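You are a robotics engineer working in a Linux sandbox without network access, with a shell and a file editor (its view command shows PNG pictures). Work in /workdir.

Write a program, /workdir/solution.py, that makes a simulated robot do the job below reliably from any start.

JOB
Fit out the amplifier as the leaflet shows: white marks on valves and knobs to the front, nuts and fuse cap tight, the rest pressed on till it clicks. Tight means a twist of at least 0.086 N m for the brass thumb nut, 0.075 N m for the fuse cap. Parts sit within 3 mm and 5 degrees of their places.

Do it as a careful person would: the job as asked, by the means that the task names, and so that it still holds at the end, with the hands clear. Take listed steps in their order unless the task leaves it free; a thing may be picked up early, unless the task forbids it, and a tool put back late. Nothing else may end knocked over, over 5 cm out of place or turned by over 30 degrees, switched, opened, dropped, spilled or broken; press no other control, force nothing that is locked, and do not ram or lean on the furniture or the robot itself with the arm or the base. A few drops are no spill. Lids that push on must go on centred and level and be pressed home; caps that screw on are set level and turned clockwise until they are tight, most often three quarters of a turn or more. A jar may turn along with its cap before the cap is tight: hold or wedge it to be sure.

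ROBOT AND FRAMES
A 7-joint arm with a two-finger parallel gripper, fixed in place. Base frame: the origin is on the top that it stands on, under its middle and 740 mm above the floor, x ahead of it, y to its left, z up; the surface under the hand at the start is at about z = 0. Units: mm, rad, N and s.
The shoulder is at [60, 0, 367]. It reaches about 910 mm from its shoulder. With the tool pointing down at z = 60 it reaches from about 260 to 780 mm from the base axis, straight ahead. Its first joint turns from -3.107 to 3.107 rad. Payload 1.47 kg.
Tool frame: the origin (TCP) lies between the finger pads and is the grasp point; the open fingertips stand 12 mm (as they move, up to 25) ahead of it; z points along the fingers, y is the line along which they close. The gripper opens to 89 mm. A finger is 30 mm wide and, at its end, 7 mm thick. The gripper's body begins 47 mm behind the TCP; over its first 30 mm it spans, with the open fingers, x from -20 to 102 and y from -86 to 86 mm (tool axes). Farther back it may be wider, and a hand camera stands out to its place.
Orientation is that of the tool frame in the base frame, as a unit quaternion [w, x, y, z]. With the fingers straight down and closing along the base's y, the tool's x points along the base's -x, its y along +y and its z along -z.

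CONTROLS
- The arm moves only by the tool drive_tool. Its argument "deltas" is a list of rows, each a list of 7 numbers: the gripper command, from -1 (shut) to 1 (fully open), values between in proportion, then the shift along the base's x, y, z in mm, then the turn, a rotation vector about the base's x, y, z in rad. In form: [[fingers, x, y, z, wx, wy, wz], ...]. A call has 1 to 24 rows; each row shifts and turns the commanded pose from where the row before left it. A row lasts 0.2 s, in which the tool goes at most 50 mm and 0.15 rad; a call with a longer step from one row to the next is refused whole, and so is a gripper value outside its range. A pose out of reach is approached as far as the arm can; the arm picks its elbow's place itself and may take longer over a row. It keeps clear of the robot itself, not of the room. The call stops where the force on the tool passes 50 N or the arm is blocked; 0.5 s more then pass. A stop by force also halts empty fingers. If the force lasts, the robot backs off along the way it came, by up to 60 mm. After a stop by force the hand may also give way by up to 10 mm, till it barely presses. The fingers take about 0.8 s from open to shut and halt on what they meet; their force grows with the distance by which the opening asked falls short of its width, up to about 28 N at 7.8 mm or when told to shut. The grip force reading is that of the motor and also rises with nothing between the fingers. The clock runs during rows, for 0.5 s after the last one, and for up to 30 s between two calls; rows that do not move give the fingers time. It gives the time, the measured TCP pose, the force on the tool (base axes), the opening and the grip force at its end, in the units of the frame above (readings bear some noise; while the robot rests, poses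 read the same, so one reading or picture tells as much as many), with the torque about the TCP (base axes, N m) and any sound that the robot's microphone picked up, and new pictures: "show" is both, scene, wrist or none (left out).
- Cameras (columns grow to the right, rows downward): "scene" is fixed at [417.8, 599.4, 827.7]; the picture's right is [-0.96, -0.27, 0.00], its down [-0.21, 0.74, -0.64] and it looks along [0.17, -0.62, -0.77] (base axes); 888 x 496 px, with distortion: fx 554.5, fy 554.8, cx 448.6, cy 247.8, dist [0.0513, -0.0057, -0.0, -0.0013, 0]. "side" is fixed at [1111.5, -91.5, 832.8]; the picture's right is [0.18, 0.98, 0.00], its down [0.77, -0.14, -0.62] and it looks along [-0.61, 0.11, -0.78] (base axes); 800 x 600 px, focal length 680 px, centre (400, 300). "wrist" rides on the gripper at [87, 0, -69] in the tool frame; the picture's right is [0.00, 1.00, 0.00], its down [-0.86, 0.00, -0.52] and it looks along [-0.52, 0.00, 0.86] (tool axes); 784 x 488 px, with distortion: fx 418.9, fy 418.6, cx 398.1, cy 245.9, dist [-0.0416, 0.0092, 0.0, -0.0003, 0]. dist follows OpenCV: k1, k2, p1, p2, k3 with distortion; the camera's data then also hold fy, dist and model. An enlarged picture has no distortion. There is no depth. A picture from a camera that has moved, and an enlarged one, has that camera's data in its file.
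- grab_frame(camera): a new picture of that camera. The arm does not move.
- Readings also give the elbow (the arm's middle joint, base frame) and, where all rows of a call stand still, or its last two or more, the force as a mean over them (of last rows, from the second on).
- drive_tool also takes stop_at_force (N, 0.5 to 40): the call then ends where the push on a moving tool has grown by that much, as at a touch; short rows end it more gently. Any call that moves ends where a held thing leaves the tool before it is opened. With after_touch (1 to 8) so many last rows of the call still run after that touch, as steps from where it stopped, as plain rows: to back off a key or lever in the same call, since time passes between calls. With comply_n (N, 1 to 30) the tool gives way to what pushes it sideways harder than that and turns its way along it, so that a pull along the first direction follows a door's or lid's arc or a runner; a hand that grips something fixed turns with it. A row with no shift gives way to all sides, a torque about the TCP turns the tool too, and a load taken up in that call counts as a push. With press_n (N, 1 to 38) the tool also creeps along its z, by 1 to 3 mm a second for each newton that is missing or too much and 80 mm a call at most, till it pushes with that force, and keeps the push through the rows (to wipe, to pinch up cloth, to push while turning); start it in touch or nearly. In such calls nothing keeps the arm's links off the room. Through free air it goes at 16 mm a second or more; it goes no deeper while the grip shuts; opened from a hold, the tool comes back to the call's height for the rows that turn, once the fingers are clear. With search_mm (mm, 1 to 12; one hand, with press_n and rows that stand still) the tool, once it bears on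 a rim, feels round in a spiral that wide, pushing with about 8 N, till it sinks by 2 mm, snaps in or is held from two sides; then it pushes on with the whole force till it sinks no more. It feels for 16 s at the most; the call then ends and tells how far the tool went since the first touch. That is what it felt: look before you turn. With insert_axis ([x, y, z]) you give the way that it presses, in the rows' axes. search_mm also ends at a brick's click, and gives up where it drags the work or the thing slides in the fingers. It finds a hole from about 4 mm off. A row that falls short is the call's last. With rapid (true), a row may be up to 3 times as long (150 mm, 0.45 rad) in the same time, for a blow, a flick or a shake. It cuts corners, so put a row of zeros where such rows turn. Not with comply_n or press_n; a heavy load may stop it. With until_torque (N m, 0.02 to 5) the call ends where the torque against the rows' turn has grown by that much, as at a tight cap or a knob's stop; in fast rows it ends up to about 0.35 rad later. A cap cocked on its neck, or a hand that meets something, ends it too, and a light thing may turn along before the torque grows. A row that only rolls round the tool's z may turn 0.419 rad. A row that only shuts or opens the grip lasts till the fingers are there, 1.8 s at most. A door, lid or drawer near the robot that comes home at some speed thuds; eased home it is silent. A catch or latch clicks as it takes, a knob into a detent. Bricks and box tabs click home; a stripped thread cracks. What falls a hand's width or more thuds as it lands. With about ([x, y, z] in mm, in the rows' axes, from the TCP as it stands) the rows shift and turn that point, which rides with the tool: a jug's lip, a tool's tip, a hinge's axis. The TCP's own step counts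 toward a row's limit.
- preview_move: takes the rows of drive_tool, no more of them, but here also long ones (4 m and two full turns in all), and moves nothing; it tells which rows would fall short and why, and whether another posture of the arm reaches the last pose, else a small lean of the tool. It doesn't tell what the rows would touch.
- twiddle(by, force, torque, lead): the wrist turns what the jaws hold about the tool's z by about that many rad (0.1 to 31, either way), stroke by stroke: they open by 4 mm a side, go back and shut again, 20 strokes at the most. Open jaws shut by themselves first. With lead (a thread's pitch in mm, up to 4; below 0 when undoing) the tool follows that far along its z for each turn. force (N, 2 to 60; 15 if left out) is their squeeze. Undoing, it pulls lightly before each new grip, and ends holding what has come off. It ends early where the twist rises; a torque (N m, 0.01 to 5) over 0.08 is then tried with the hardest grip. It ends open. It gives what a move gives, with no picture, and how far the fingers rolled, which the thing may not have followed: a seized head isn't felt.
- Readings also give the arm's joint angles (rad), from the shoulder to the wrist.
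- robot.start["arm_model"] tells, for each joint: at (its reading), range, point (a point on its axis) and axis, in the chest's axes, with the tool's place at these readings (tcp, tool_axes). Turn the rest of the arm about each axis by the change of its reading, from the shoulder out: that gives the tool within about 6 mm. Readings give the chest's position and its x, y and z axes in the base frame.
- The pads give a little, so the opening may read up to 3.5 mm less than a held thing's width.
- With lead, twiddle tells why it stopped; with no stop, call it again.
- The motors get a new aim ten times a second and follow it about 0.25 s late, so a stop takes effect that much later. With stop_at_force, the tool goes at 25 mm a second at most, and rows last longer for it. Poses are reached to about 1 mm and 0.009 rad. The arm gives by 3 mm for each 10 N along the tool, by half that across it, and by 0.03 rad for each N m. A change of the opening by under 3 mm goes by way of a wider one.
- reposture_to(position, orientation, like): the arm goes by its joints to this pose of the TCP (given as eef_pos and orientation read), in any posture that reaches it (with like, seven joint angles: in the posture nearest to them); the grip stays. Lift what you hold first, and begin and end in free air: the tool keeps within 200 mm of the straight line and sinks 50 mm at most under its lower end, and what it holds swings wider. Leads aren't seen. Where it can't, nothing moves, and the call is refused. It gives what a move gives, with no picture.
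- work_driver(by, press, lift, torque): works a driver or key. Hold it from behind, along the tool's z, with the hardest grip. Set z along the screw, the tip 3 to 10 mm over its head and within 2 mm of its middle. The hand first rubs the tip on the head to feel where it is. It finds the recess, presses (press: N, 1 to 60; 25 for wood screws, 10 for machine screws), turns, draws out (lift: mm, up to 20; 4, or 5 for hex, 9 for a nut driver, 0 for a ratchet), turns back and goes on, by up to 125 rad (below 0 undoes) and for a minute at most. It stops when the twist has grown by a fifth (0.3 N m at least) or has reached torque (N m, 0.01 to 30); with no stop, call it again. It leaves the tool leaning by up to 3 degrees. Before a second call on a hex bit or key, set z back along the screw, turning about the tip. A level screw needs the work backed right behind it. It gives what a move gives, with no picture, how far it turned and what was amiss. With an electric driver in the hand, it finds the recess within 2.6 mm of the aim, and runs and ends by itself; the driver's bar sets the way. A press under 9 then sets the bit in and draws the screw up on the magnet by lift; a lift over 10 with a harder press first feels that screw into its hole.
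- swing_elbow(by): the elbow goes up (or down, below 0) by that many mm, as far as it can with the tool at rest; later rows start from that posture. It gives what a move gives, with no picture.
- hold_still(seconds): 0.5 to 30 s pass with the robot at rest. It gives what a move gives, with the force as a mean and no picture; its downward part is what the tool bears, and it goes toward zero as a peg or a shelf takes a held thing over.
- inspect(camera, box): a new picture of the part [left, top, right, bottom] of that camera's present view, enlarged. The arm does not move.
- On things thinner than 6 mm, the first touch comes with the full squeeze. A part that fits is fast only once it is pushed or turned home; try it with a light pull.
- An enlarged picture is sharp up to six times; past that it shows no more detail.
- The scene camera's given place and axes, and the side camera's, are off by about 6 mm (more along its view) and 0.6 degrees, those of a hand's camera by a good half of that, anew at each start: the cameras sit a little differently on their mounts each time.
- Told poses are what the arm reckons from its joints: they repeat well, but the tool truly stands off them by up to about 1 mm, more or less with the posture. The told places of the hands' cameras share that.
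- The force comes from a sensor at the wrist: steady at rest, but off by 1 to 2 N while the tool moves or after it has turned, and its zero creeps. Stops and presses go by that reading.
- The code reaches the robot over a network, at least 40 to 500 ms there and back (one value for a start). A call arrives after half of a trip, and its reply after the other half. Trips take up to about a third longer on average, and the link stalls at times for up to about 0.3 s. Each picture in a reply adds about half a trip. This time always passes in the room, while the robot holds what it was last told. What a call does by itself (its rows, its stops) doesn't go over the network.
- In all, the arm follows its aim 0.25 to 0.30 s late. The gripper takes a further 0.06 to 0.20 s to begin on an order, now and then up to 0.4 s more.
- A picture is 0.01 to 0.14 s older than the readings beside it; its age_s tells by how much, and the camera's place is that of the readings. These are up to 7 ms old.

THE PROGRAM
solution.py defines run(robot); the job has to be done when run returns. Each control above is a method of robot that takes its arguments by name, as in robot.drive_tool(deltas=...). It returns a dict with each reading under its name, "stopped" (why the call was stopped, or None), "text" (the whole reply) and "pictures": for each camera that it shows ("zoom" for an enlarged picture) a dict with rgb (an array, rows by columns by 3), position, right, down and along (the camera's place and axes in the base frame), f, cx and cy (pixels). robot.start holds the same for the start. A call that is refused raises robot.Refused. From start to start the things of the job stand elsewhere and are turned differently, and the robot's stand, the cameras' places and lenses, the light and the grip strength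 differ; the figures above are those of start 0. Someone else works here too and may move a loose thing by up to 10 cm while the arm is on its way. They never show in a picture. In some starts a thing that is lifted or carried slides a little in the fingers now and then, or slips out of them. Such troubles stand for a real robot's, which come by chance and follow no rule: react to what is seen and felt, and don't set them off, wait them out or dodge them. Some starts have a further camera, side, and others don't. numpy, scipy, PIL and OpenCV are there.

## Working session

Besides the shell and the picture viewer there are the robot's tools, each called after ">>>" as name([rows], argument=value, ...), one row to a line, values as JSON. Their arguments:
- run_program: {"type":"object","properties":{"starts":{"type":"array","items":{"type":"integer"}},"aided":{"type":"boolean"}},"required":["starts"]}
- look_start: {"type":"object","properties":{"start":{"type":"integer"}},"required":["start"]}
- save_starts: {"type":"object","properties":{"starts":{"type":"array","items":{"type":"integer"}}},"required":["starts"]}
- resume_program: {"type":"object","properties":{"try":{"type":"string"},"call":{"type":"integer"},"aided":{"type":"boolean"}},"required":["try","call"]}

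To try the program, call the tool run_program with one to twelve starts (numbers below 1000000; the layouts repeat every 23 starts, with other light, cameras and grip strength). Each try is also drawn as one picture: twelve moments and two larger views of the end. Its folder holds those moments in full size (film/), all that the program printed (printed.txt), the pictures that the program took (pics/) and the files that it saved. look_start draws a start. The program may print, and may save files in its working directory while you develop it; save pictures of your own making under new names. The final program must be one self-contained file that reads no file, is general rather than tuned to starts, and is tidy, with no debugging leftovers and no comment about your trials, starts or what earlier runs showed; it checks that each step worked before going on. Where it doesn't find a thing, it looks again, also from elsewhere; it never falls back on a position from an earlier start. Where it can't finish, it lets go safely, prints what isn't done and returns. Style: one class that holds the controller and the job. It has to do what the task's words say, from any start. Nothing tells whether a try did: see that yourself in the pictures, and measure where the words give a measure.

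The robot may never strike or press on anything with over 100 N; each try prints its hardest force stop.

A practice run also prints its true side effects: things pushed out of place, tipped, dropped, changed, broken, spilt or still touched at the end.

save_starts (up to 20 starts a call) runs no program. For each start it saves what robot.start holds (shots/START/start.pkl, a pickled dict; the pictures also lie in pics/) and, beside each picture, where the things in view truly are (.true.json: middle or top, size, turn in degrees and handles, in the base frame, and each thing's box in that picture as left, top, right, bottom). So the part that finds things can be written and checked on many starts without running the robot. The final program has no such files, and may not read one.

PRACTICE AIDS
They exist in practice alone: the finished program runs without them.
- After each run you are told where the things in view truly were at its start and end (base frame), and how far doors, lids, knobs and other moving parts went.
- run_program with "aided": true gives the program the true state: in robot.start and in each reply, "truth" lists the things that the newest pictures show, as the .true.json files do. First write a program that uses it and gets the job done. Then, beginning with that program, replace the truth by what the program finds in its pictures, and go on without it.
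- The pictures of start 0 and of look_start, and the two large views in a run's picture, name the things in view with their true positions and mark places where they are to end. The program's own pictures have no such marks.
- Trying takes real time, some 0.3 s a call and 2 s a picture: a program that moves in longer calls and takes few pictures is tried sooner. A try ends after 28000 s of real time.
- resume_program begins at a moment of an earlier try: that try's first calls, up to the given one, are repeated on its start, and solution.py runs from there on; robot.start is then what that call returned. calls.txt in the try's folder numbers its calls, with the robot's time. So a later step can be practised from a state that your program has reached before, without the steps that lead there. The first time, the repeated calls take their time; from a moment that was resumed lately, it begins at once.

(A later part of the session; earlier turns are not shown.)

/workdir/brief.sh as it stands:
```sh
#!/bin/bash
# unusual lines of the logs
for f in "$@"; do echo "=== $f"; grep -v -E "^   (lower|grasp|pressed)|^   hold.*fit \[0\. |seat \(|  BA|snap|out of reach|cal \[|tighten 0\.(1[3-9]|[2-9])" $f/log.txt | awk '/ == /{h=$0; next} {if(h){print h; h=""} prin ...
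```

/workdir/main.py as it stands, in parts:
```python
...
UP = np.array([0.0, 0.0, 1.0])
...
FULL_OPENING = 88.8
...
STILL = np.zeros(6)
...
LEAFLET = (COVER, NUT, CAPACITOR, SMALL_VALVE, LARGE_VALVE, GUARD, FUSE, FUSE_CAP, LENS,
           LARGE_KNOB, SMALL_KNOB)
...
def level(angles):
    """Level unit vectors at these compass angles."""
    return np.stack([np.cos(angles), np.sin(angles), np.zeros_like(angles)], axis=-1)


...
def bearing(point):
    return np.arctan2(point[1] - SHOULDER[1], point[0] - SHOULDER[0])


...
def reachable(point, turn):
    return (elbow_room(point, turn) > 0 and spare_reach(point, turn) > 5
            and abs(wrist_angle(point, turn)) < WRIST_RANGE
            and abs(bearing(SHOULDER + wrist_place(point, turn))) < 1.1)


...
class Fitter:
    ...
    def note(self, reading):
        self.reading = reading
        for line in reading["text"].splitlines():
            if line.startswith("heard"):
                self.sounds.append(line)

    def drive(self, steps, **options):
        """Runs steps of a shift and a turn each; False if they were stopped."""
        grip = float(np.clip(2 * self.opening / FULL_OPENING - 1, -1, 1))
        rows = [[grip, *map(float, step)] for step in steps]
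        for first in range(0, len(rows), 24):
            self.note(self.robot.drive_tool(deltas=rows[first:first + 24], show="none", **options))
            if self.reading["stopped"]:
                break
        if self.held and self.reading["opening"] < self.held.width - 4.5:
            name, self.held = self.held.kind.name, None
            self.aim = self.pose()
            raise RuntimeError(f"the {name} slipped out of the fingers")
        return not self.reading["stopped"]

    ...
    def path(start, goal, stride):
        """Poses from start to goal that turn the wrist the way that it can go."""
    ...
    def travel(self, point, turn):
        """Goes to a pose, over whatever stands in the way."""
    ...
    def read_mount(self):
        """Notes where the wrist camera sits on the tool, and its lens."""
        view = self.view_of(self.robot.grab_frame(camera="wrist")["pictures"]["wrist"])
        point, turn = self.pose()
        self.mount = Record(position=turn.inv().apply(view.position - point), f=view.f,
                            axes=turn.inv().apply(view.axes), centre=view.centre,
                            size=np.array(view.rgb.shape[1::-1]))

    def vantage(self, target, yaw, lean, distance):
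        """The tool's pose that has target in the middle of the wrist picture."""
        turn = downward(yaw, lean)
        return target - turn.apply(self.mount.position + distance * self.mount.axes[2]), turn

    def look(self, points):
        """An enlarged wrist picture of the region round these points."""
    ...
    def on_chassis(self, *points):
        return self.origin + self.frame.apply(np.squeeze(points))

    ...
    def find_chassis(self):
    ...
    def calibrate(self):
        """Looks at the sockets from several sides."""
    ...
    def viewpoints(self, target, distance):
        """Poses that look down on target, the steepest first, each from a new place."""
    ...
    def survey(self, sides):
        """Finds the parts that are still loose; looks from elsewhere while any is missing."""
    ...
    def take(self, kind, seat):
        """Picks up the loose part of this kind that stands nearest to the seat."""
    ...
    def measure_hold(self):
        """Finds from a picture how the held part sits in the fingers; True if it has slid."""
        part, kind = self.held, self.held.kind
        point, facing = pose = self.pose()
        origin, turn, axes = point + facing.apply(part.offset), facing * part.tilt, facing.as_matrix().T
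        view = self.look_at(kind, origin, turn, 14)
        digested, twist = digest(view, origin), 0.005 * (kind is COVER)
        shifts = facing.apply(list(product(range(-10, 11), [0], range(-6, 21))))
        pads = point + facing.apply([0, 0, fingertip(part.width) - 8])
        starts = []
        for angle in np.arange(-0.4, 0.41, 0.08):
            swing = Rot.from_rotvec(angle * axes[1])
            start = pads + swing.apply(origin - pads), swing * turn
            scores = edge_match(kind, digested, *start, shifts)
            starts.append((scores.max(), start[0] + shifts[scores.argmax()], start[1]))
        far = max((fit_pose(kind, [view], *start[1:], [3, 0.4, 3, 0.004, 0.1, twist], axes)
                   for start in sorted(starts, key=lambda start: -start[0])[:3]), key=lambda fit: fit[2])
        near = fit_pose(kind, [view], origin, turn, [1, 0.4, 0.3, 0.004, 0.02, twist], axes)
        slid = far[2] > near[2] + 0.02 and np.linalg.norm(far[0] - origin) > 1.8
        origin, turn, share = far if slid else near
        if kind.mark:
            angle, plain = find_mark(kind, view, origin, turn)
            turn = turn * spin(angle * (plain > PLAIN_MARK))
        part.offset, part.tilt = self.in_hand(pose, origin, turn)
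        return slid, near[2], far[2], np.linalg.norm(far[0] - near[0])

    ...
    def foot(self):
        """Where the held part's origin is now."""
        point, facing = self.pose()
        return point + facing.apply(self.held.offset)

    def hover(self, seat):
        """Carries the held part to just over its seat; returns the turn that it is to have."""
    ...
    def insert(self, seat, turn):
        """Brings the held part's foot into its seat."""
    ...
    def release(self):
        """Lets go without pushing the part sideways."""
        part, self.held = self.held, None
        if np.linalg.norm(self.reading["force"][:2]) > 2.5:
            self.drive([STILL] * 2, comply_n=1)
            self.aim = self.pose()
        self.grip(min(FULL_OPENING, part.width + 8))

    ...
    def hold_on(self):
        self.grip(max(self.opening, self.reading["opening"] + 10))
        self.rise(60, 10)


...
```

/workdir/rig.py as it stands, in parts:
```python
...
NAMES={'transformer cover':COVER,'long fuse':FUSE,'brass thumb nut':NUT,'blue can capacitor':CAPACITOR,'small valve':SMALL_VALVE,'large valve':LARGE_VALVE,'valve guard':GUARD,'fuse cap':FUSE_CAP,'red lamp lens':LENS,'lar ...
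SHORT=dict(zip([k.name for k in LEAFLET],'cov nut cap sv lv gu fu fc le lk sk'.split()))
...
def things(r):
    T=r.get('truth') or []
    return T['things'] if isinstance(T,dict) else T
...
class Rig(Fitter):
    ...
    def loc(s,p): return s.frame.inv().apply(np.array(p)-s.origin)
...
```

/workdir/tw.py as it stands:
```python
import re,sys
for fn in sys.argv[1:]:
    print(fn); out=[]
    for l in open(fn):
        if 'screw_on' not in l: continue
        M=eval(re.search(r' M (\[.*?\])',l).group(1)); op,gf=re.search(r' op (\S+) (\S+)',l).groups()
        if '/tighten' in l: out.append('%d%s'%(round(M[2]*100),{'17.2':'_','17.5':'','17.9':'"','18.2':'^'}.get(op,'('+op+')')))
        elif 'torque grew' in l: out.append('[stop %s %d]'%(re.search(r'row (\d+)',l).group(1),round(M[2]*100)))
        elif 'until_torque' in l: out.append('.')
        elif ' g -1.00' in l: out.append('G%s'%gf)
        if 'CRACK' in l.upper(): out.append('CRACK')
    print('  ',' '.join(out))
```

```bash
cd /workdir && W=420 ./brief.sh runs/019_start14 | sed -n 9,32p | cut -c1-420; grep -A12 "capacitor \[-90" runs/019_start11/log.txt | cut -c1-250;  grep -A5 "lamp lens \[" runs/019_start16/log.txt | cut -c1-250; python3 tw.py runs/019_start1{0,2,1}/trace.txt | sed -e 's/([0-9.]*)//g' -e 's/[_^"]//g' | cut -c1-1500
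```

```text
   hold [-1.21 -0.43 60.95] tilt [90.37 -0.02 -0.1 ] op 69.9 fit [ 1.    0.26  0.67 17.38] true-est [-0.48 -0.82 -0.16] yaw -0.0
      ## 0.0, 0.0] | opening: 0.0 | grasp_force: 22.5 | joint angles: [0.049, 0.632, -0.525, 1.651, 0.365, 0.962, 1.695] | elbow: [271.0, -15.9, 577.1] | joints allow a turn about the tool's z of: [1.571, -5.411] | chest position: [-0.2, -0.1, 366.9] | chest axes: [[1.0, 0.0, 0.0], [0.0, 1.0, 0.0], [0.0, 0.0, 1.0]] | stopped in row 4: the held thing left the tool; the commanded pose is now the measured one
      # 54 t 103.6 stopped in row 4: the held thing left the tool; the commanded pose is now the measured one
the transformer cover slipped out of the fingers
   TROUBLE at [-225.2    65.72  130.5 ] time: 103.6 | eef_pos: [612.4, -221.0, 192.4] | orientation:
[62 t115] survey (np.float64(-1.0),) nut(-339,89 0.81) le(-319,-105 0.79) cap(199,88 0.79) cap(274,88 0.77) lk(199,-106 0.77) fc(-254,-106 0.77) gu(-344,-6 0.73) lv(-261,-1 0.73) cov(-241,62 0.69) sv(-189,-1 0.68) sk(274,-106 0.68) gu(344,-7 0.68) lv(261,-2 0.66) fu(-189,-106 0.65) nut(-284,89 0.62) sv(189,-2 0.56)
[62 t115] == brass thumb nut [-22.  62.  47.]
there is no room to take the brass thumb nut
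   TROUBLE at [-138.56  -42.04  226.5 ] 0.96 times; it has an f, cx and cy of its own
[70 t132] survey (np.float64(-1.0),) nut(-339,89 0.81) le(-319,-105 0.79) cap(199,88 0.79) cap(274,88 0.77) lk(199,-106 0.77) fc(-254,-105 0.76) lv(-261,-1 0.72) gu(-345,-8 0.71) cov(-241,62 0.69) sk(274,-106 0.68) sv(-189,-1 0.68) gu(344,-7 0.68) fu(-189,-105 0.66) lv(261,-2 0.66) nut(-284,89 0.62) sv(189,-2 0.56)
[70 t132] == brass thumb nut [-22.  62.  47.]
there is no room to take the brass thumb nut
   TROUBLE at [-138.27  -42.18  226.4 ] 0.96 times; it has an f, cx and cy of its own
[78 t148] survey (np.float64(-1.0),) nut(-339,89 0.81) le(-319,-105 0.79) cap(199,88 0.79) cap(274,88 0.77) lk(199,-106 0.77) fc(-254,-105 0.76) lv(-261,-1 0.73) gu(-345,-8 0.72) cov(-241,62 0.69) sk(274,-106 0.68) sv(-189,-1 0.68) gu(344,-7 0.68) lv(261,-2 0.66) fu(-190,-105 0.66) nut(-284,89 0.63) sv(189,-2 0.56)
[78 t148] == brass thumb nut [22. 62. 47.]
there is no room to take the brass thumb nut
   TROUBLE at [-139.05  -41.4   226.4 ] 0.96 times; it has an f, cx and cy of its own
[86 t165] survey (np.float64(-1.0),) nut(-339,89 0.81) le(-319,-105 0.79) cap(199,88 0.79) cap(274,88 0.77) lk(199,-106 0.77) fc(-254,-105 0.76) lv(-261,-1 0.72) cov(-241,63 0.69) gu(-345,-8 0.69) sk(274,-106 0.68) sv(-189,-1 0.68) gu(344,-7 0.68) fu(-189,-105 0.66) lv(261,-2 0.66) nut(-284,89 0.61) sv(189,-2 0.56)
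[86 t165] == brass thumb nut [22. 62. 47.]
there is no room to take the brass thumb nut
   TROUBLE at [-138.91  -41.26  225.8 ] 0.96 times; it has an f, cx and cy of its own
[94 t181] survey (np.float64(-1.0),) nut(-339,89 0.81) cap(199,88 0.79) le(-319,-105 0.79) cap(274,88 0.77) lk(199,-106 0.77) fc(-254,-105 0.77) lv(-261,-1 0.73) gu(-344,-6 0.73) cov(-241,62 0.69) sv(-189,-1 0.69) sk(274,-106 0.68) gu(344,-7 0.68) lv(261,-2 0.66) fu(-190,-106 0.65) nut(-284,89 0.62) sv(189,-2 0.56)
[133 t246] == small valve [-31.   0.   0.]
   hold [-0.39 -0.49 62.32] tilt [-72.66   0.28  -0.06] op 27.2 fit [ 0.    0.66  0.45 22.69] true-est [ 0.31  1.06 -1.01] yaw -0.2
[537 t769] == capacitor [-90.  62.   0.]
   grasp [199.8   87.88 -50.  ] turn 0.0 yaw 45 lean 0 cost 1
   hold [-0.19  0.49 46.75] tilt [-90.12  -0.38   0.05] op 30.0 fit [0.   0.86 0.86 0.05] true-est [-0.    0.03 -1.55] yaw -0.1
   hold [-3.56  0.26 57.72] tilt [-90.12  -1.77  -0.05] op 30.0 fit [ 1.    0.39  0.61 11.42] true-est [ 1.43  0.14 -2.54] yaw -0.3
   lower 8.1 xy [ 0.26 -0.08] [0.0, -0.3, 0.4]
the capacitor does not go home
real 1052 wall 30 fitted 2
[614 t826] == lamp lens [-52. -54.   0.]
   grasp [-320.34 -106.38  -50.  ] turn 0.0 yaw -5 lean 14 cost 66
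   hold [-6.48  0.43 28.1 ] tilt [-139.96  -14.13    0.02] op 16.8 fit [1.   0.66 0.87 2.56] true-est [-0.04 -0.46 -0.25] yaw -1.1
there is no room to set the lamp lens down
real 1078 wall 44 fitted 13
runs/019start10/trace.txt
   [stop 4 2] [stop 6 3] [stop 4 1] [stop 6 3] [stop 4 2] [stop 5 2] [stop 5 3] [stop 5 1] . [stop 3 1] [stop 4 3] [stop 4 1] [stop 6 4] [stop 6 4] [stop 5 5] . [stop 5 5] G24.7 2 2 1 2 2 2 0 3 1 1 2 2 4 3 2 3 4 4 4 4 4 5 5 [stop 5 5] G25.3 1 1 1 2 1 3 1 3 1 3 3 3 4 3 3 2 3 3 4 4 4 4 5 [stop 4 1] G24.7 -1 1 0 1 -1 1 -1 1 -1 1 1 1 2 2 1 2 3 2 1 3 2 2 1 [stop 5 1] G24.7 2 5 4 3 5 6 7 8 13 15 12 19 [stop 4 2] [stop 4 3] [stop 6 4] [stop 3 1] [stop 7 2] [stop 3 2] [stop 4 2] [stop 6 2] [stop 3 0] [stop 4 2] [stop 4 1] [stop 5 2] [stop 5 1] [stop 5 2] [stop 7 4] [stop 4 2] [stop 4 1] [stop 5 2] [stop 8 3] [stop 5 3] G25.7 -1 1 1 1 1 2 3 1 2 1 1 2 3 3 4 4 3 1 4 4 3 3 3 [stop 4 1] G24.8 2 1 1 1 1 2 1 2 2 1 2 3 2 3 2 3 3 4 2 4 3 3 3 [stop 6 3] G24.6 -1 2 1 1 1 3 2 1 2 1 3 4 4 4 3 3 2 3 2 4 4 4 4 [stop 4 3] G25.2 0 2 2 1 2 3 3 1 2 1 0 2 4 3 4 3 2 2 3 3 4 4 4 [stop 5 3] G24.6 1 1 0 1 1 1 2 2 2 3 2 2 2 2 3 3 4 4 3 4 3 4 5 [stop 7 3] G24.8 2 -1 2 2 1 2 2 2 2 2 2 1 3 2 3 2 4 5 6 6 7 8 7 G24.8 5 11 11 14 10 8 9 4 5 4 10 12 15 . . . . . . . . . . . . [stop 3 -1] G24.8 4 4 6 9 10 12 14 14 14 15 20
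runs/019start12/trace.txt
   [stop 5 5] [stop 4 6] [stop 4 7] [stop 3 3] [stop 4 5] [stop 5 8] [stop 3 5] [stop 3 3] [stop 4 5] [stop 3 3] [stop 5 7] [stop 4 7] [stop 3 5] [stop 3 5] [stop 3 2] [stop 5 8] [stop 4 7] [stop 3 3] [stop 2 3] [stop 3 5] [stop 3 5] [stop 3 6] [stop 3 5] [stop 4 5] [stop 3 2] [stop 4 6] [stop 3 3] [stop 4 7] [stop 4 7] [stop 4 7] G21.0 0 1 1 1 1 2 1 4 3 4 3 4 5 4 5 4 7 6 5 6 6 7 8 G20.6 0 0 2 1 3 2 2 4 3 5 3 2 5 6 7 6 7 7 6 7 7 8 8 G20.9 1 0 2 2 2 3 2 3 3 5 3 6 5 5 5 6 6 6 7 8 8 8 8 G20.8 2 2 3 1 2 3 3 4 3 5 4 6 5 5 6 7 5 4 6 6 7 6 7 G21.2 2 0 0 4 4 2 3 4 3 5 3 5 5 6 7 6 6 8 6 8 6 8 9 G21.1 1 2 3 2 2 2 3 6 6 5 4 7 7 5 6 6 7 7 7 6 8 7 9 G21.3 0 2 3 2 3 4 3 6 4 4 5 6 5 5 6 7 6 8 5 8 8 9 9 G21.1 0 2 2 1 3 3 4 3 5 5 4 5 4 6 5 6 5 7 7 8 8 8 8 G20.5 3 2 3 3 3 1 3 2 4 5 5 6 6 5 7 7 8 5 5 7 7 6 7 G20.6 1 3 1 2 2 2 1 4 5 6 5 6 3 7 5 7 4 8 8 6 6 8 9 G20.6 2 2 4 3 3 2 6 4 4 6 4 6 6 7 7 6 7 9 9 9 9 8 10 G20.7 0 3 2 4 3 4 4 5 5 6 7 6 6 8 6 5 7 6 8 8 8 10 9 G21.4 2 2 5 2 4 4 6 5 4 6 6 5 5 8 7 6 9 8 8 8 7 8 9 G21.2 1 4 4 4 3 6 3 7 7 8 7 9 9 11 13 12 14 15 [stop 4 4] [stop 3 3] [stop 4 5] [stop 3 1] [stop 3 3] [stop 4 7] [stop 3 3] [stop 4 5] [stop 4 6] [stop 3 4] [stop 3 4] [stop 4 4] [stop 3 1] [stop 4 4] [stop 3 2] [stop 3 2] [stop 3 3] [stop 4 5] [stop 3 2] [stop 3 2] [stop 3 2] [stop 4 4] [stop 3 4] [stop 4 4] [stop 3 2] [stop 4 4] [stop 3 3] [stop 3 5] [stop 3 2] [stop 4 2] [stop 5 6] [stop 3 1] [stop 4 6] [stop 4 7] [stop 3 4] G20.8 2 1 2 3 2 3 4 3 5 4 5 5 5 5 6 4 7 6 8 5 7 8 8 G21.4
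runs/019start11/trace.txt
   [stop 4 4] [stop 5 4] [stop 8 3] [stop 4 2] [stop 7 4] [stop 5 2] [stop 4 3] . [stop 5 3] [stop 8 4] [stop 4 4] [stop 4 2] [stop 6 3] [stop 4 2] [stop 6 2] G24.6 1 1 1 1 2 2 2 1 2 2 3 1 4 2 4 4 4 3 3 3 3 4 4 [stop 4 2] G24.8 1 2 0 2 2 2 3 0 2 2 3 2 3 4 4 2 4 3 4 4 3 4 3 [stop 5 2] G24.9 2 1 0 2 0 1 2 1 1 2 2 2 2 2 3 3 3 3 4 3 4 2 4 [stop 5 2] G24.3 -1 -1 2 -1 1 2 0 -1 0 3 0 1 2 1 1 3 2 1 3 4 3 2 2 [stop 4 5] G25.4 1 0 -1 -1 1 0 2 1 4 3 2 3 2 3 2 4 4 4 4 5 5 5 4 [stop 10 3] G25.4 2 2 2 2 2 2 3 2 2 3 3 3 3 4 3 2 4 4 4 5 4 3 4 [stop 4 1] G24.9 2 3 3 4 3 5 4 10 3 5 3 7 7 14 11 11 16
```

```bash
cd /workdir && cat > t24.py <<'E'
import re,sys,numpy as np,cv2,glob
im=np.full((900,1500,3),255,np.uint8)
for i,fn in enumerate(sorted(glob.glob('runs/019*/trace.txt'))+sorted(glob.glob('runs/018_start2*/trace.txt'))):
    ox,oy=(i%4)*375,(i//4)*300; cv2.putText(im,fn[5:-10],(ox+5,oy+15),0,.5,(0,0,0)); cv2.line(im,(ox,oy+150),(ox+370,oy+150),(200,200,200))
    for v in(-.1,.1): cv2.line(im,(ox,oy+150-int(v*800)),(ox+370,oy+150-int(v*800)),(230,230,230))
    for l in open(fn):
        M=eval(re.search(r' M (\[.*?\])',l).group(1)); op,gf=map(float,re.search(r' op (\S+) (\S+)',l).groups()); q=float(re.search(r'q7 (\S+)',l).group(1))
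        c=(0,0,255) if 'tighten' in l else (255,0,0) if 'screw_on' in l and gf<1 else (0,160,0) if 'screw_on' in l else (150,150,150)
        cv2.circle(im,(ox+187+int(q*58),oy+150-int(M[2]*800)),1,c,-1)
cv2.imwrite('view/a.png',im)
E
python3 t24.py; awk '$1>=88 && $1<=100' runs/019_start12/trace.txt | cut -c1-330| sed -e 's/drive_tool//' -e 's/ el \[[^]]*\]//' -e 's/ p \[[^]]*\]//'
```

```text
88 screw_on t 119.1 n 1 g -0.48 [0. 0. 0. 0. 0. 0.] {} F [0.1, -0.1, -0.1] M [-0.08, 0.05, 0.04] op 22.8 0.0  q7 -1.684 []
89 screw_on t 120.3 n 3 g -0.48 [0.   0.   0.   0.   0.   0.86] {} F [0.0, -0.2, 0.0] M [0.04, -0.01, -0.01] op 22.8 0.0  q7 -2.52 []
90 screw_on t 121.1 n 1 g -0.48 [-0.29 -0.2   0.23  0.   -0.   -0.01] {} F [0.2, 0.0, 0.0] M [0.01, 0.02, -0.01] op 22.8 0.2  q7 -2.51 []
91 screw_on t 122.3 n 1 g -0.68 [0. 0. 0. 0. 0. 0.] {} F [0.1, 0.2, -0.1] M [0.0, -0.01, 0.0] op 18.1 8.3  q7 -2.508 []
92 screw_on t 123.8 n 14 g -0.68 [ 0.   0.   0.   0.   0.  -5.2] {'until_torque': 0.05, 'press_n': 3} F [-0.1, -0.1, 0.4] M [-0.08, 0.04, 0.07] op 17.3 6.5  q7 -1.525 ['stopped in row 4: the torque grew by the amount asked; the commanded pose is now the measured one']
93 screw_on t 124.7 n 1 g -0.48 [0. 0. 0. 0. 0. 0.] {} F [0.1, -0.2, 0.1] M [-0.08, 0.06, 0.05] op 22.8 0.0  q7 -1.525 []
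94 screw_on t 125.9 n 3 g -0.48 [0.   0.   0.   0.   0.   1.03] {} F [0.1, 0.3, -0.2] M [-0.04, 0.0, -0.01] op 22.8 0.1  q7 -2.522 []
95 screw_on t 126.7 n 1 g -0.48 [ 0.21  0.9   1.4   0.   -0.   -0.  ] {} F [0.0, 0.0, 0.0] M [0.0, -0.01, -0.01] op 22.8 0.1  q7 -2.517 []
96 screw_on/align t 127.5 n 1 g -0.48 [ 0.   -0.3  -0.05  0.   -0.    0.  ] {} F [0.0, -0.1, 0.0] M [0.02, 0.0, -0.01] op 22.8 0.1  q7 -2.517 []
97 screw_on/align t 128.3 n 1 g -0.48 [ 0.05 -0.25 -0.    0.   -0.    0.  ] {} F [0.0, -0.2, -0.1] M [0.02, 0.01, -0.01] op 22.8 0.0  q7 -2.517 []
98 screw_on/align t 129.1 n 1 g -0.48 [ 0.05 -0.25 -0.    0.   -0.    0.  ] {} F [0.0, -0.2, 0.0] M [0.02, 0.01, -0.01] op 22.8 0.1  q7 -2.517 []
99 screw_on/align t 129.9 n 1 g -0.48 [-0.4   0.05  0.1   0.   -0.    0.  ] {} F [-0.1, -0.2, 0.0] M [0.05, -0.02, -0.01] op 22.8 0.1  q7 -2.517 []
100 screw_on/align t 130.7 n 1 g -0.48 [-0.35 -0.    0.15  0.   -0.    0.  ] {} F [0.3, -0.2, -0.1] M [0.04, 0.04, -0.01] op 22.8 0.1  q7 -2.531 []
```

View /workdir/view/a.png

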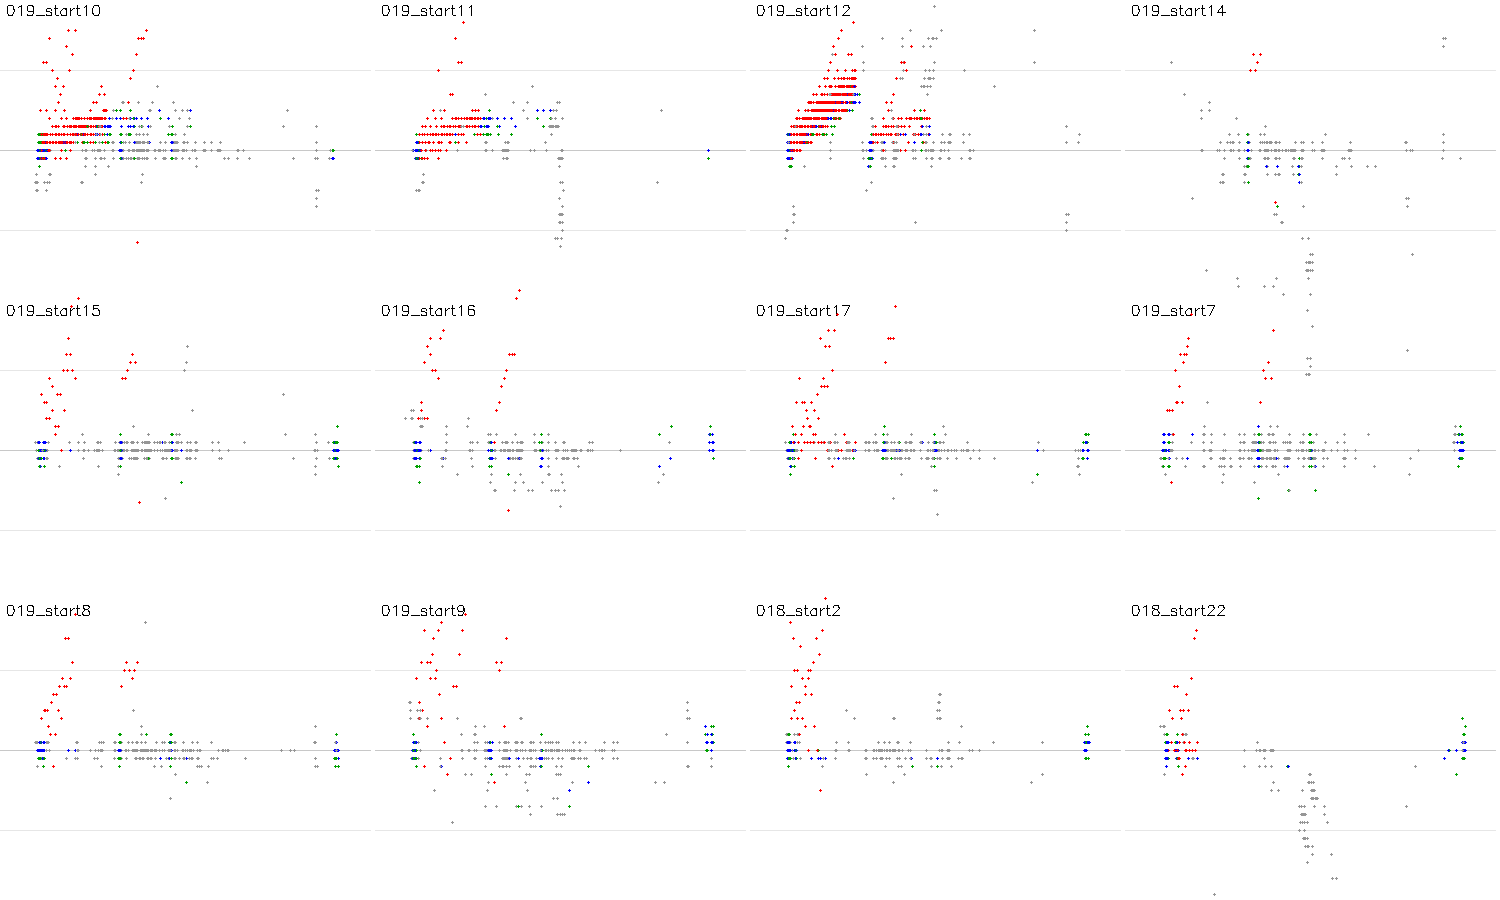

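```bash
cd /workdir && cat >> rig.py <<'E'
class Dropper(Rig):
    """practice only: lets go of the part on the way"""
    drop=None
    def drive(s,steps,**o):
        if s.drop is not None and s.held and 'travel' in s.stack and len(steps)>=4 and np.linalg.norm(np.sum(steps,0)[:2])>60:
            k=min(int(s.drop*len(steps)),len(steps),22); s.drop=None; w=min(1,2*(s.held.width+14)/FULL_OPENING-1)
            steps=list(steps)+[STILL]*2
            rows=[[-1. if i<k else w,*map(float,st)] for i,st in enumerate(steps[:k+2])]
            s.note(s.robot.drive_tool(deltas=rows,show='none')); print('   DROP',s.held.kind.name,'at',s.loc(s.foot())); s.aim=s.pose()
            s.note(s.robot.drive_tool(deltas=[[w,0,0,20,0,0,0]]*2,show='none')); s.aim=s.pose()
            s.opening=0; return super().drive([STILL])
        return super().drive(steps,**o)
E
cat > exp.py <<'E'
from rig import *
def go(robot):
    f=Dropper(robot); rng=np.random.default_rng(int(abs(robot.start['pictures']['scene']['position'][0])*1000)%100000)
    f.read_mount(); f.find_chassis(); f.calibrate(); f.survey((1,-1))
    extra=[]
    for kind in LEAFLET:
        for x,y in kind.seats:
            seat=f.on_chassis([x,y,kind.rest]); f.kind=SHORT[kind.name]; print(f.t(),'==',kind.name)
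            try:
                f.take(kind,seat); f.drop=rng.uniform(.15,1.05); f.hover(seat); print('not dropped'); f.release()
            except RuntimeError as e:
                print(e)
                if 'slipped' not in str(e):
                    if f.held: f.release()
                    f.hold_on(); continue
            P=f.pose()[0]; f.opening=FULL_OPENING
            mid=np.r_[P[:2],f.origin[2]-25]; corners=mid+np.array(list(product((-110,110),(-110,110),[0])))
            T={}
            try:
                f.stack.append('wide')
                for pose in list(f.viewpoints(mid,330))[:3]:
                    f.travel(*pose); f.look(corners)
                    for t in things(f.robot.last):
                        c=np.array(t['centre'])
                        if NAMES.get(t['name']) is kind and all(np.linalg.norm((c-p.origin)[:2])>6 for p in f.loose+f.fitted if p.kind is kind): T[tuple(c)]=t
                f.stack.pop()
                if not T: print('   NOT SEEN'); continue
                t=list(T.values())[-1]; c=np.array(t['centre']); print('   LANDED',f.loc(c),'tilt',t.get('tilt'),'yaw',t['yaw'],len(T),'from drop %.0f'%np.linalg.norm((c-P)[:2]))
                f.fitted.append(Record(kind=kind,origin=c-UP*kind.height/2,turn=f.frame))
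                f.stack.append('near'); r=max(kind.height/2,kind.radius+kind.half[0])+16
                n=0
                for yaw in bearing(c)+np.array([0,2.1,-2.1,1.2,-1.2]):
                    pose=f.vantage(c,yaw,.15,200+kind.height*.6)
                    if reachable(*pose) and n<3:
                        n+=1; f.travel(*pose); f.look(c+r*level(np.arange(8)*np.pi/4))
                f.stack.pop()
            except RuntimeError as e: print(e); f.stack=[]; f.hold_on()
E
cp solution.py src/wrapper.py; cat > solution.py <<'E'
import sys; sys.path.insert(0,'/workdir')
from exp import *
import traceback
def run(robot):
    out=sys.stdout; sys.stdout=open('log.txt','w',buffering=1)
    try: go(robot)
    except Exception: print(traceback.format_exc()[-900:])
    sys.stdout=out; print(open('log.txt').read()[-100:])
E
sed -i 's/slid = far\[2\] > near\[2\] + 0.02/slid = far[2] > near[2] + 0.22/' main.py
```

```text
(no output)
```

>>> run_program(starts=[0,6,9,10], aided=true)

```text
start 0: the program ran to its end; ended at 726 s after 473 calls; force stops 0; side effects: none; picture: runs/020_start0/film.png
truly, at the start (base frame, mm): transformer cover middle [583.0, -216.0, 36.0], turned 138.0 degrees; long fuse middle [711.0, -74.0, 28.0], turned 135.0 degrees; brass thumb nut middle [640.0, -279.0, 19.0], turned 135.0 degrees; blue can capacitor middle [297.0, 64.0, 36.0], turned 135.0 degrees; small valve middle [636.0, -148.0, 53.0], turned 170.0 degrees; large valve middle [687.0, -199.0, 64.0], turned 114.0 degrees; valve guard middle [750.0, -255.0, 50.0], turned 135.0 degrees; brass thumb nut middle [679.0, -318.0, 19.0], turned 135.0 degrees; blue can capacitor middle [244.0, 117.0, 36.0], turned 135.0 degrees; small valve middle [368.0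, 120.0, 53.0], turned 85.0 degrees; large valve middle [317.0, 171.0, 64.0], turned 165.0 degrees; valve guard middle [262.0, 233.0, 50.0], turned 135.0 degrees; fuse cap middle [757.0, -120.0, 24.0], turned 135.0 degrees; red lamp lens middle [803.0, -166.0, 20.0], turned 135.0 degrees; large volume knob middle [435.0, 202.0, 22.0], turned 175.0 degrees; small input knob middle [382.0, 255.0, 21.0], turned 110.0 degrees
truly, at the end (base frame, mm): transformer cover middle [455.0, -201.0, 34.0], turned -129.0 degrees; long fuse middle [654.0, -66.0, 15.0], turned 91.0 degrees; brass thumb nut middle [584.0, -209.0, 19.0], turned 140.0 degrees; blue can capacitor middle [420.0, -182.0, 17.0], turned 8.0 degrees; small valve middle [552.0, -61.0, 100.0], turned 142.0 degrees; large valve middle [687.0, -199.0, 64.0], turned 114.0 degrees; valve guard middle [614.0, -125.0, 56.0], turned -113.0 degrees; brass thumb nut middle [457.0, -60.0, 113.0], turned -132.0 degrees; blue can capacitor middle [401.0, -3.0, 86.0], turned 76.0 degrees; small valve middle [462.0, 22.0, 92.0], turned 33.0 degrees; large valve middle [317.0, 171.0, 64.0], turned 165.0 degrees; valve guard middle [395.0, 102.0, 56.0], turned 31.0 degrees; fuse cap middle [725.0, -105.0, 24.0], turned 142.0 degrees; red lamp lens middle [703.0, -96.0, 20.0], turned 91.0 degrees; large volume knob middle [523.0, 52.0, 72.0], turned 142.0 degrees; small input knob middle [438.0, 161.0, 21.0], turned 119.0 degrees
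ached as far as the arm can: row 1
   LANDED [168.76 -80.17 -39.62] tilt 0 yaw 119.0 1 from drop 16

start 6: the program ran to its end; ended at 622 s after 414 calls; force stops 0; side effects: none; picture: runs/020_start6/film.png
truly, at the start (base frame, mm): transformer cover middle [583.0, -215.0, 36.0], turned 138.0 degrees; long fuse middle [711.0, -74.0, 28.0], turned 135.0 degrees; brass thumb nut middle [640.0, -279.0, 19.0], turned 135.0 degrees; blue can capacitor middle [297.0, 64.0, 36.0], turned 135.0 degrees; small valve middle [636.0, -148.0, 53.0], turned 170.0 degrees; large valve middle [687.0, -199.0, 64.0], turned 114.0 degrees; valve guard middle [750.0, -254.0, 50.0], turned 135.0 degrees; brass thumb nut middle [679.0, -318.0, 19.0], turned 135.0 degrees; blue can capacitor middle [244.0, 117.0, 36.0], turned 135.0 degrees; small valve middle [368.0, 120.0, 53.0], turned 85.0 degrees; large valve middle [317.0, 171.0, 64.0], turned 165.0 degrees; valve guard middle [262.0, 233.0, 50.0], turned 135.0 degrees; fuse cap middle [757.0, -120.0, 24.0], turned 135.0 degrees; red lamp lens middle [803.0, -166.0, 20.0], turned 135.0 degrees; large volume knob middle [435.0, 202.0, 22.0], turned 175.0 degrees; small input knob middle [382.0, 255.0, 21.0], turned 110.0 degrees
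truly, at the end (base frame, mm): transformer cover middle [566.0, -186.0, 36.0], turned 135.0 degrees; long fuse middle [711.0, -74.0, 28.0], turned 135.0 degrees; brass thumb nut middle [472.0, -75.0, 121.0], turned -120.0 degrees; blue can capacitor middle [479.0, -190.0, 27.0], turned 81.0 degrees; small valve middle [550.0, -63.0, 100.0], turned 145.0 degrees; large valve middle [687.0, -199.0, 64.0], turned 114.0 degrees; valve guard middle [665.0, -85.0, 34.0], turned -14.0 degrees; brass thumb nut middle [459.0, -65.0, 113.0], turned -124.0 degrees; blue can capacitor middle [407.0, -28.0, 77.0], turned 100.0 degrees; small valve middle [357.0, 65.0, 27.0], turned 113.0 degrees; large valve middle [433.0, 158.0, 28.0], turned 129.0 degrees; valve guard middle [369.0, 120.0, 50.0], turned 135.0 degrees; fuse cap middle [747.0, -95.0, 23.0], turned -96.0 degrees; red lamp lens middle [731.0, -150.0, 20.0], turned 150.0 degrees; large volume knob middle [434.0, 202.0, 22.0], turned 174.0 degrees; small input knob middle [410.0, 181.0, 23.0], turned 130.0 degrees
l knob slipped out of the fingers
   LANDED [202.83 -75.15 -38.3 ] tilt 90 yaw 130.0 1 from drop 31

start 9: the program ran to its end; ended at 604 s after 409 calls; force stops 0; side effects: none; picture: runs/020_start9/film.png
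truly, at the start (base frame, mm): transformer cover middle [583.0, -215.0, 36.0], turned 138.0 degrees; long fuse middle [711.0, -74.0, 28.0], turned 135.0 degrees; brass thumb nut middle [640.0, -279.0, 19.0], turned 135.0 degrees; blue can capacitor middle [297.0, 64.0, 36.0], turned 135.0 degrees; small valve middle [636.0, -148.0, 53.0], turned 170.0 degrees; large valve middle [687.0, -199.0, 64.0], turned 114.0 degrees; valve guard middle [750.0, -254.0, 50.0], turned 135.0 degrees; brass thumb nut middle [679.0, -318.0, 19.0], turned 135.0 degrees; blue can capacitor middle [244.0, 117.0, 36.0], turned 135.0 degrees; small valve middle [368.0, 120.0, 53.0], turned 85.0 degrees; large valve middle [317.0, 171.0, 64.0], turned 165.0 degrees; valve guard middle [262.0, 233.0, 50.0], turned 135.0 degrees; fuse cap middle [757.0, -120.0, 24.0], turned 135.0 degrees; red lamp lens middle [803.0, -166.0, 20.0], turned 135.0 degrees; large volume knob middle [435.0, 202.0, 22.0], turned 175.0 degrees; small input knob middle [382.0, 255.0, 21.0], turned 110.0 degrees
truly, at the end (base frame, mm): transformer cover middle [546.0, -111.0, 96.0], turned -45.0 degrees; long fuse middle [671.0, -46.0, 15.0], turned -12.0 degrees; brass thumb nut middle [527.0, -124.0, 71.0], turned 140.0 degrees; blue can capacitor middle [297.0, 64.0, 36.0], turned 135.0 degrees; small valve middle [636.0, -150.0, 53.0], turned 168.0 degrees; large valve middle [613.0, -177.0, 27.0], turned -153.0 degrees; valve guard middle [649.0, -114.0, 34.0], turned -104.0 degrees; brass thumb nut middle [679.0, -318.0, 19.0], turned 135.0 degrees; blue can capacitor middle [244.0, 117.0, 36.0], turned 135.0 degrees; small valve middle [333.0, 71.0, 28.0], turned 146.0 degrees; large valve middle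 [511.0, 25.0, 78.0], turned 33.0 degrees; valve guard middle [397.0, 158.0, 35.0], turned 44.0 degrees; fuse cap middle [690.0, -85.0, 24.0], turned -180.0 degrees; red lamp lens middle [688.0, -86.0, 44.0], turned 156.0 degrees; large volume knob middle [631.0, 88.0, 22.0], turned 131.0 degrees; small input knob middle [446.0, 135.0, 21.0], turned 143.0 degrees
 yaw 143.0 1 from drop 50
      # 406 t 596.5 out of reach, approached as far as the arm can: row 1

start 10: the program ran to its end; ended at 578 s after 407 calls; force stops 0; side effects: amp jewel on the floor; pressed on wally- with the arm or base; picture: runs/020_start10/film.png
truly, at the start (base frame, mm): transformer cover middle [583.0, -215.0, 36.0], turned 138.0 degrees; long fuse middle [711.0, -74.0, 28.0], turned 135.0 degrees; brass thumb nut middle [640.0, -279.0, 19.0], turned 135.0 degrees; blue can capacitor middle [297.0, 64.0, 36.0], turned 135.0 degrees; small valve middle [636.0, -148.0, 53.0], turned 170.0 degrees; large valve middle [687.0, -199.0, 64.0], turned 114.0 degrees; valve guard middle [750.0, -254.0, 50.0], turned 135.0 degrees; brass thumb nut middle [679.0, -318.0, 19.0], turned 135.0 degrees; blue can capacitor middle [244.0, 117.0, 36.0], turned 135.0 degrees; small valve middle [368.0, 120.0, 53.0], turned 85.0 degrees; large valve middle [317.0, 171.0, 64.0], turned 165.0 degrees; valve guard middle [262.0, 233.0, 50.0], turned 135.0 degrees; fuse cap middle [757.0, -120.0, 24.0], turned 135.0 degrees; red lamp lens middle [803.0, -166.0, 20.0], turned 135.0 degrees; large volume knob middle [435.0, 202.0, 22.0], turned 175.0 degrees; small input knob middle [382.0, 255.0, 21.0], turned 110.0 degrees
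truly, at the end (base frame, mm): transformer cover middle [581.0, -182.0, 47.0], turned 134.0 degrees; long fuse middle [668.0, -81.0, 15.0], turned 38.0 degrees; brass thumb nut middle [350.0, -125.0, 9.0], turned 171.0 degrees; blue can capacitor middle [297.0, 64.0, 36.0], turned 135.0 degrees; small valve middle [565.0, -79.0, 103.0], turned 133.0 degrees; large valve middle [727.0, -137.0, 27.0], turned -141.0 degrees; valve guard middle [564.0, -79.0, 101.0], turned -159.0 degrees; brass thumb nut middle [679.0, -318.0, 19.0], turned 135.0 degrees; blue can capacitor middle [244.0, 117.0, 36.0], turned 135.0 degrees; small valve middle [432.0, 4.0, 81.0], turned -20.0 degrees; large valve middle [332.0, 87.0, 27.0], turned 50.0 degrees; valve guard middle [261.0, 239.0, 35.0], turned -139.0 degrees; fuse cap middle [757.0, -120.0, 24.0], turned 134.0 degrees; red lamp lens middle [1109.0, 292.0, -731.0], turned 134.0 degrees; large volume knob middle [382.0, 167.0, 22.0], turned 175.0 degrees; small input knob middle [468.0, 109.0, 72.0], turned 130.0 degrees
 yaw 130.0 1 from drop 42
      # 400 t 565.2 out of reach, approached as far as the arm can: row 1
```

```bash
cd /workdir; for s in 0 6 9 10; do echo "== $s"; grep -E "==|DROP|LANDED|NOT SEEN|no room|held up|no longer|not found|Error|heard|blocked|force" runs/020_start$s/log.txt | grep -v "^      ##" | sed -e 's/\[[0-9]* t[0-9]*\] == /\n/' | tr -s ' ' | tr '\n' '|' | sed -e 's/||/\n/g' | sed -e 's/DROP [a-z ]* at/DROP/' -e 's/\.[0-9][0-9]* */ /g' | cut -c1-190; echo; done
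```

```text
== 0
|transformer cover| DROP [ 0 62 70 ]| LANDED [-99 163 -26 ] tilt 90 yaw -129 1 from drop 143
brass thumb nut| DROP [-96 69 37 ]| LANDED [-196 77 -41 ] tilt 0 yaw 140 1 from drop 100
brass thumb nut| DROP [22 61 71 ]| LANDED [-1 62 52 ] tilt 0 yaw -132 1 from drop 24
capacitor| DROP [25 72 74 ]| LANDED [-61 174 -43 ] tilt 84 yaw 8 1 from drop 133
capacitor| DROP [89 62 25 ]| LANDED [78 61 25 ] tilt 67 yaw 76 1 from drop 11
small valve| DROP [-31 0 30 ]| LANDED [-68 -4 39 ] tilt 25 yaw 142 1 from drop 38
small valve| DROP [76 -0 29 ]| LANDED [53 0 31 ] tilt 93 yaw 33 1 from drop 24
large valve|there is no room to take the large valve
large valve|there is no room to take the large valve
valve guard| # 283 t 445 heard: thud| DROP [-135 -0 70 ]| LANDED [-158 -2 -4 ] tilt 25 yaw -113 1 from drop 23
valve guard| # 312 t 493 heard: thud| DROP [135 -1 69 ]| LANDED [157 -8 -4 ] tilt 26 yaw 31 1 from drop 22
fuse| DROP [-119 -66 33 ]| LANDED [-144 -72 -45 ] tilt 90 yaw 91 1 from drop 25
fuse cap| DROP [-175 -80 10 ]| LANDED [-222 -95 -36 ] tilt 0 yaw 142 1 from drop 49
lamp lens| DROP [-159 -75 13 ]| LANDED [-200 -86 -40 ] tilt 0 yaw 91 1 from drop 44
large knob| DROP [ -0 -54 28 ]| LANDED [ 31 -63 11 ] tilt 0 yaw 142 1 from drop 33
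small knob| DROP [147 -72 34 ]| LANDED [168 -80 -39 ] tilt 0 yaw 119 1 from drop 16|

== 6
|transformer cover| DROP [-125 74 25 ]| LANDED [-166 74 -25 ] tilt 0 yaw 135 1 from drop 42
brass thumb nut| DROP [-22 61 71 ]| LANDED [-21 62 59 ] tilt 0 yaw -121 1 from drop 1
brass thumb nut| DROP [22 62 77 ]| LANDED [-5 64 51 ] tilt 180 yaw -124 1 from drop 28
capacitor| DROP [-61 64 81 ]| LANDED [-108 138 -34 ] tilt 97 yaw 81 1 from drop 88
capacitor| DROP [89 61 25 ]| LANDED [64 56 23 ] tilt 113 yaw 39 1 from drop 25
small valve| DROP [-30 0 30 ]| LANDED [-68 -1 38 ] tilt 25 yaw 145 1 from drop 37
small valve| DROP [99 -0 30 ]| LANDED [169 41 -33 ] tilt 93 yaw 119 1 from drop 83
large valve|there is no room to take the large valve
large valve| DROP [119 -0 29 ]| LANDED [169 -77 -33 ] tilt 89 yaw 132 1 from drop 91
valve guard| # 302 t 460 heard: thud| DROP [-157 -1 69 ]| LANDED [-164 -66 -27 ] tilt 90 yaw -16 1 from drop 64
valve guard| DROP [147 -1 30 ]| LANDED [188 -3. -11 ] tilt 0 yaw 135 1 from drop 41
fuse
fuse cap| DROP [-96 -53 84 ]| LANDED [-230 -117 -38 ] tilt 90 yaw -96 1 from drop 149
lamp lens|the lamp lens is no longer where it was
large knob
small knob| DROP [172 -80 33 ]| LANDED [202 -75 -38 ] tilt 90 yaw 130 1 from drop 31|

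== 9
|transformer cover| DROP [-0 62 71 ]| LANDED [-54 51 40 ] tilt 73 yaw 130 1 from drop 55
brass thumb nut|there is no room to turn the brass thumb nut
brass thumb nut| DROP [-39 67 78 ]| LANDED [-93 58 8 ] tilt 90 yaw 158 1 from drop 54
capacitor|there is no room to take the capacitor
capacitor| # 102 t 166 stopped in row 3: the arm was blocked (arm near the robot's body); the commanded pose is now the measured one
small valve|there is no room to take the small valve
small valve| DROP [121 -0 30 ]| LANDED [179 57 -34 ] tilt 93 yaw 146 1 from drop 82
large valve| DROP [-119 -0 54 ]| LANDED [-193 34 -35 ] tilt 92 yaw -153 1 from drop 83
large valve| DROP [90 -0 29 ]| LANDED [ 21 -36 15 ] tilt 89 yaw 33 1 from drop 77
valve guard| DROP [-146 -1 54 ]| LANDED [-174 -35 -28 ] tilt 90 yaw -104 1 from drop 44
valve guard| DROP [231 -3 -5 ]| LANDED [196 -45 -27 ] tilt 90 yaw 43 1 from drop 55
fuse| DROP [-133 -75 15 ]| LANDED [-141 -99 -47 ] tilt 90 yaw -12 1 from drop 25
fuse cap| DROP [-169 -78 24 ]| LANDED [-182 -85 -38 ] tilt 0 yaw -180 1 from drop 15
lamp lens| DROP [-159 -75 24 ]| LANDED [-181 -83 -18 ] tilt 0 yaw 156 1 from drop 25
large knob| # 361 t 535 heard: thud| DROP [ -0 -53 82 ]| LANDED [ -18 -165 -40 ] tilt 0 yaw 131 1 from drop 114
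small knob| DROP [ 94 -60 52 ]| LANDED [145 -67 -41 ] tilt 0 yaw 143 1 from drop 50|

== 10
|transformer cover| DROP [-0 62 71 ]| LANDED [-51 61 41 ] tilt 73 yaw 137 1 from drop 51
brass thumb nut|there is no room to turn the brass thumb nut
brass thumb nut| # 77 t 119 heard: thud| DROP [22 61 75 ]| LANDED [ 28 183 -51 ] tilt 53 yaw 171 1 from drop 123| # 94 t 144 stopped in row 4: the arm was blocked (forearm on something outsi
capacitor|there is no room to take the capacitor| # 98 t 151 stopped in row 4: the arm was blocked (forearm on something outside); the commanded pose is now the measured one
capacitor| # 103 t 157 stopped in row 3: the arm was blocked (arm near the robot's body); the commanded pose is now the measured one
small valve| DROP [-57 -0 79 ]| LANDED [-90 0. 42 ] tilt 0 yaw 134 1 from drop 33
small valve| DROP [76 -1 30 ]| LANDED [61 34 20 ] tilt 100 yaw -20 1 from drop 38
large valve| DROP [-188 -1 48 ]| LANDED [-247 -75 -33 ] tilt 92 yaw -132 1 from drop 94
large valve| DROP [118 0 51 ]| LANDED [191 46 -33 ] tilt 92 yaw 50 1 from drop 87
valve guard| DROP [-90 0 98 ]| LANDED [-90 0. 40 ] tilt 0 yaw -159 1 from drop 3
valve guard| DROP [231 -4 7 ]| LANDED [348 -11 -25 ] tilt 90 yaw -139 1 from drop 118
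fuse| DROP [-108 -61 49 ]| LANDED [-165 -72 -45 ] tilt 90 yaw 38 1 from drop 57
fuse cap
lamp lens| DROP [-158 -75 34 ]| # 368 t 526 heard: thud| LANDED [-213 -647 -791 ] tilt 90 yaw 134 1 from drop 575
large knob|the large knob is no longer where it was
small knob| DROP [ 70 -54 29 ]| LANDED [110 -65 11 ] tilt 3 yaw 130 1 from drop 42|
```

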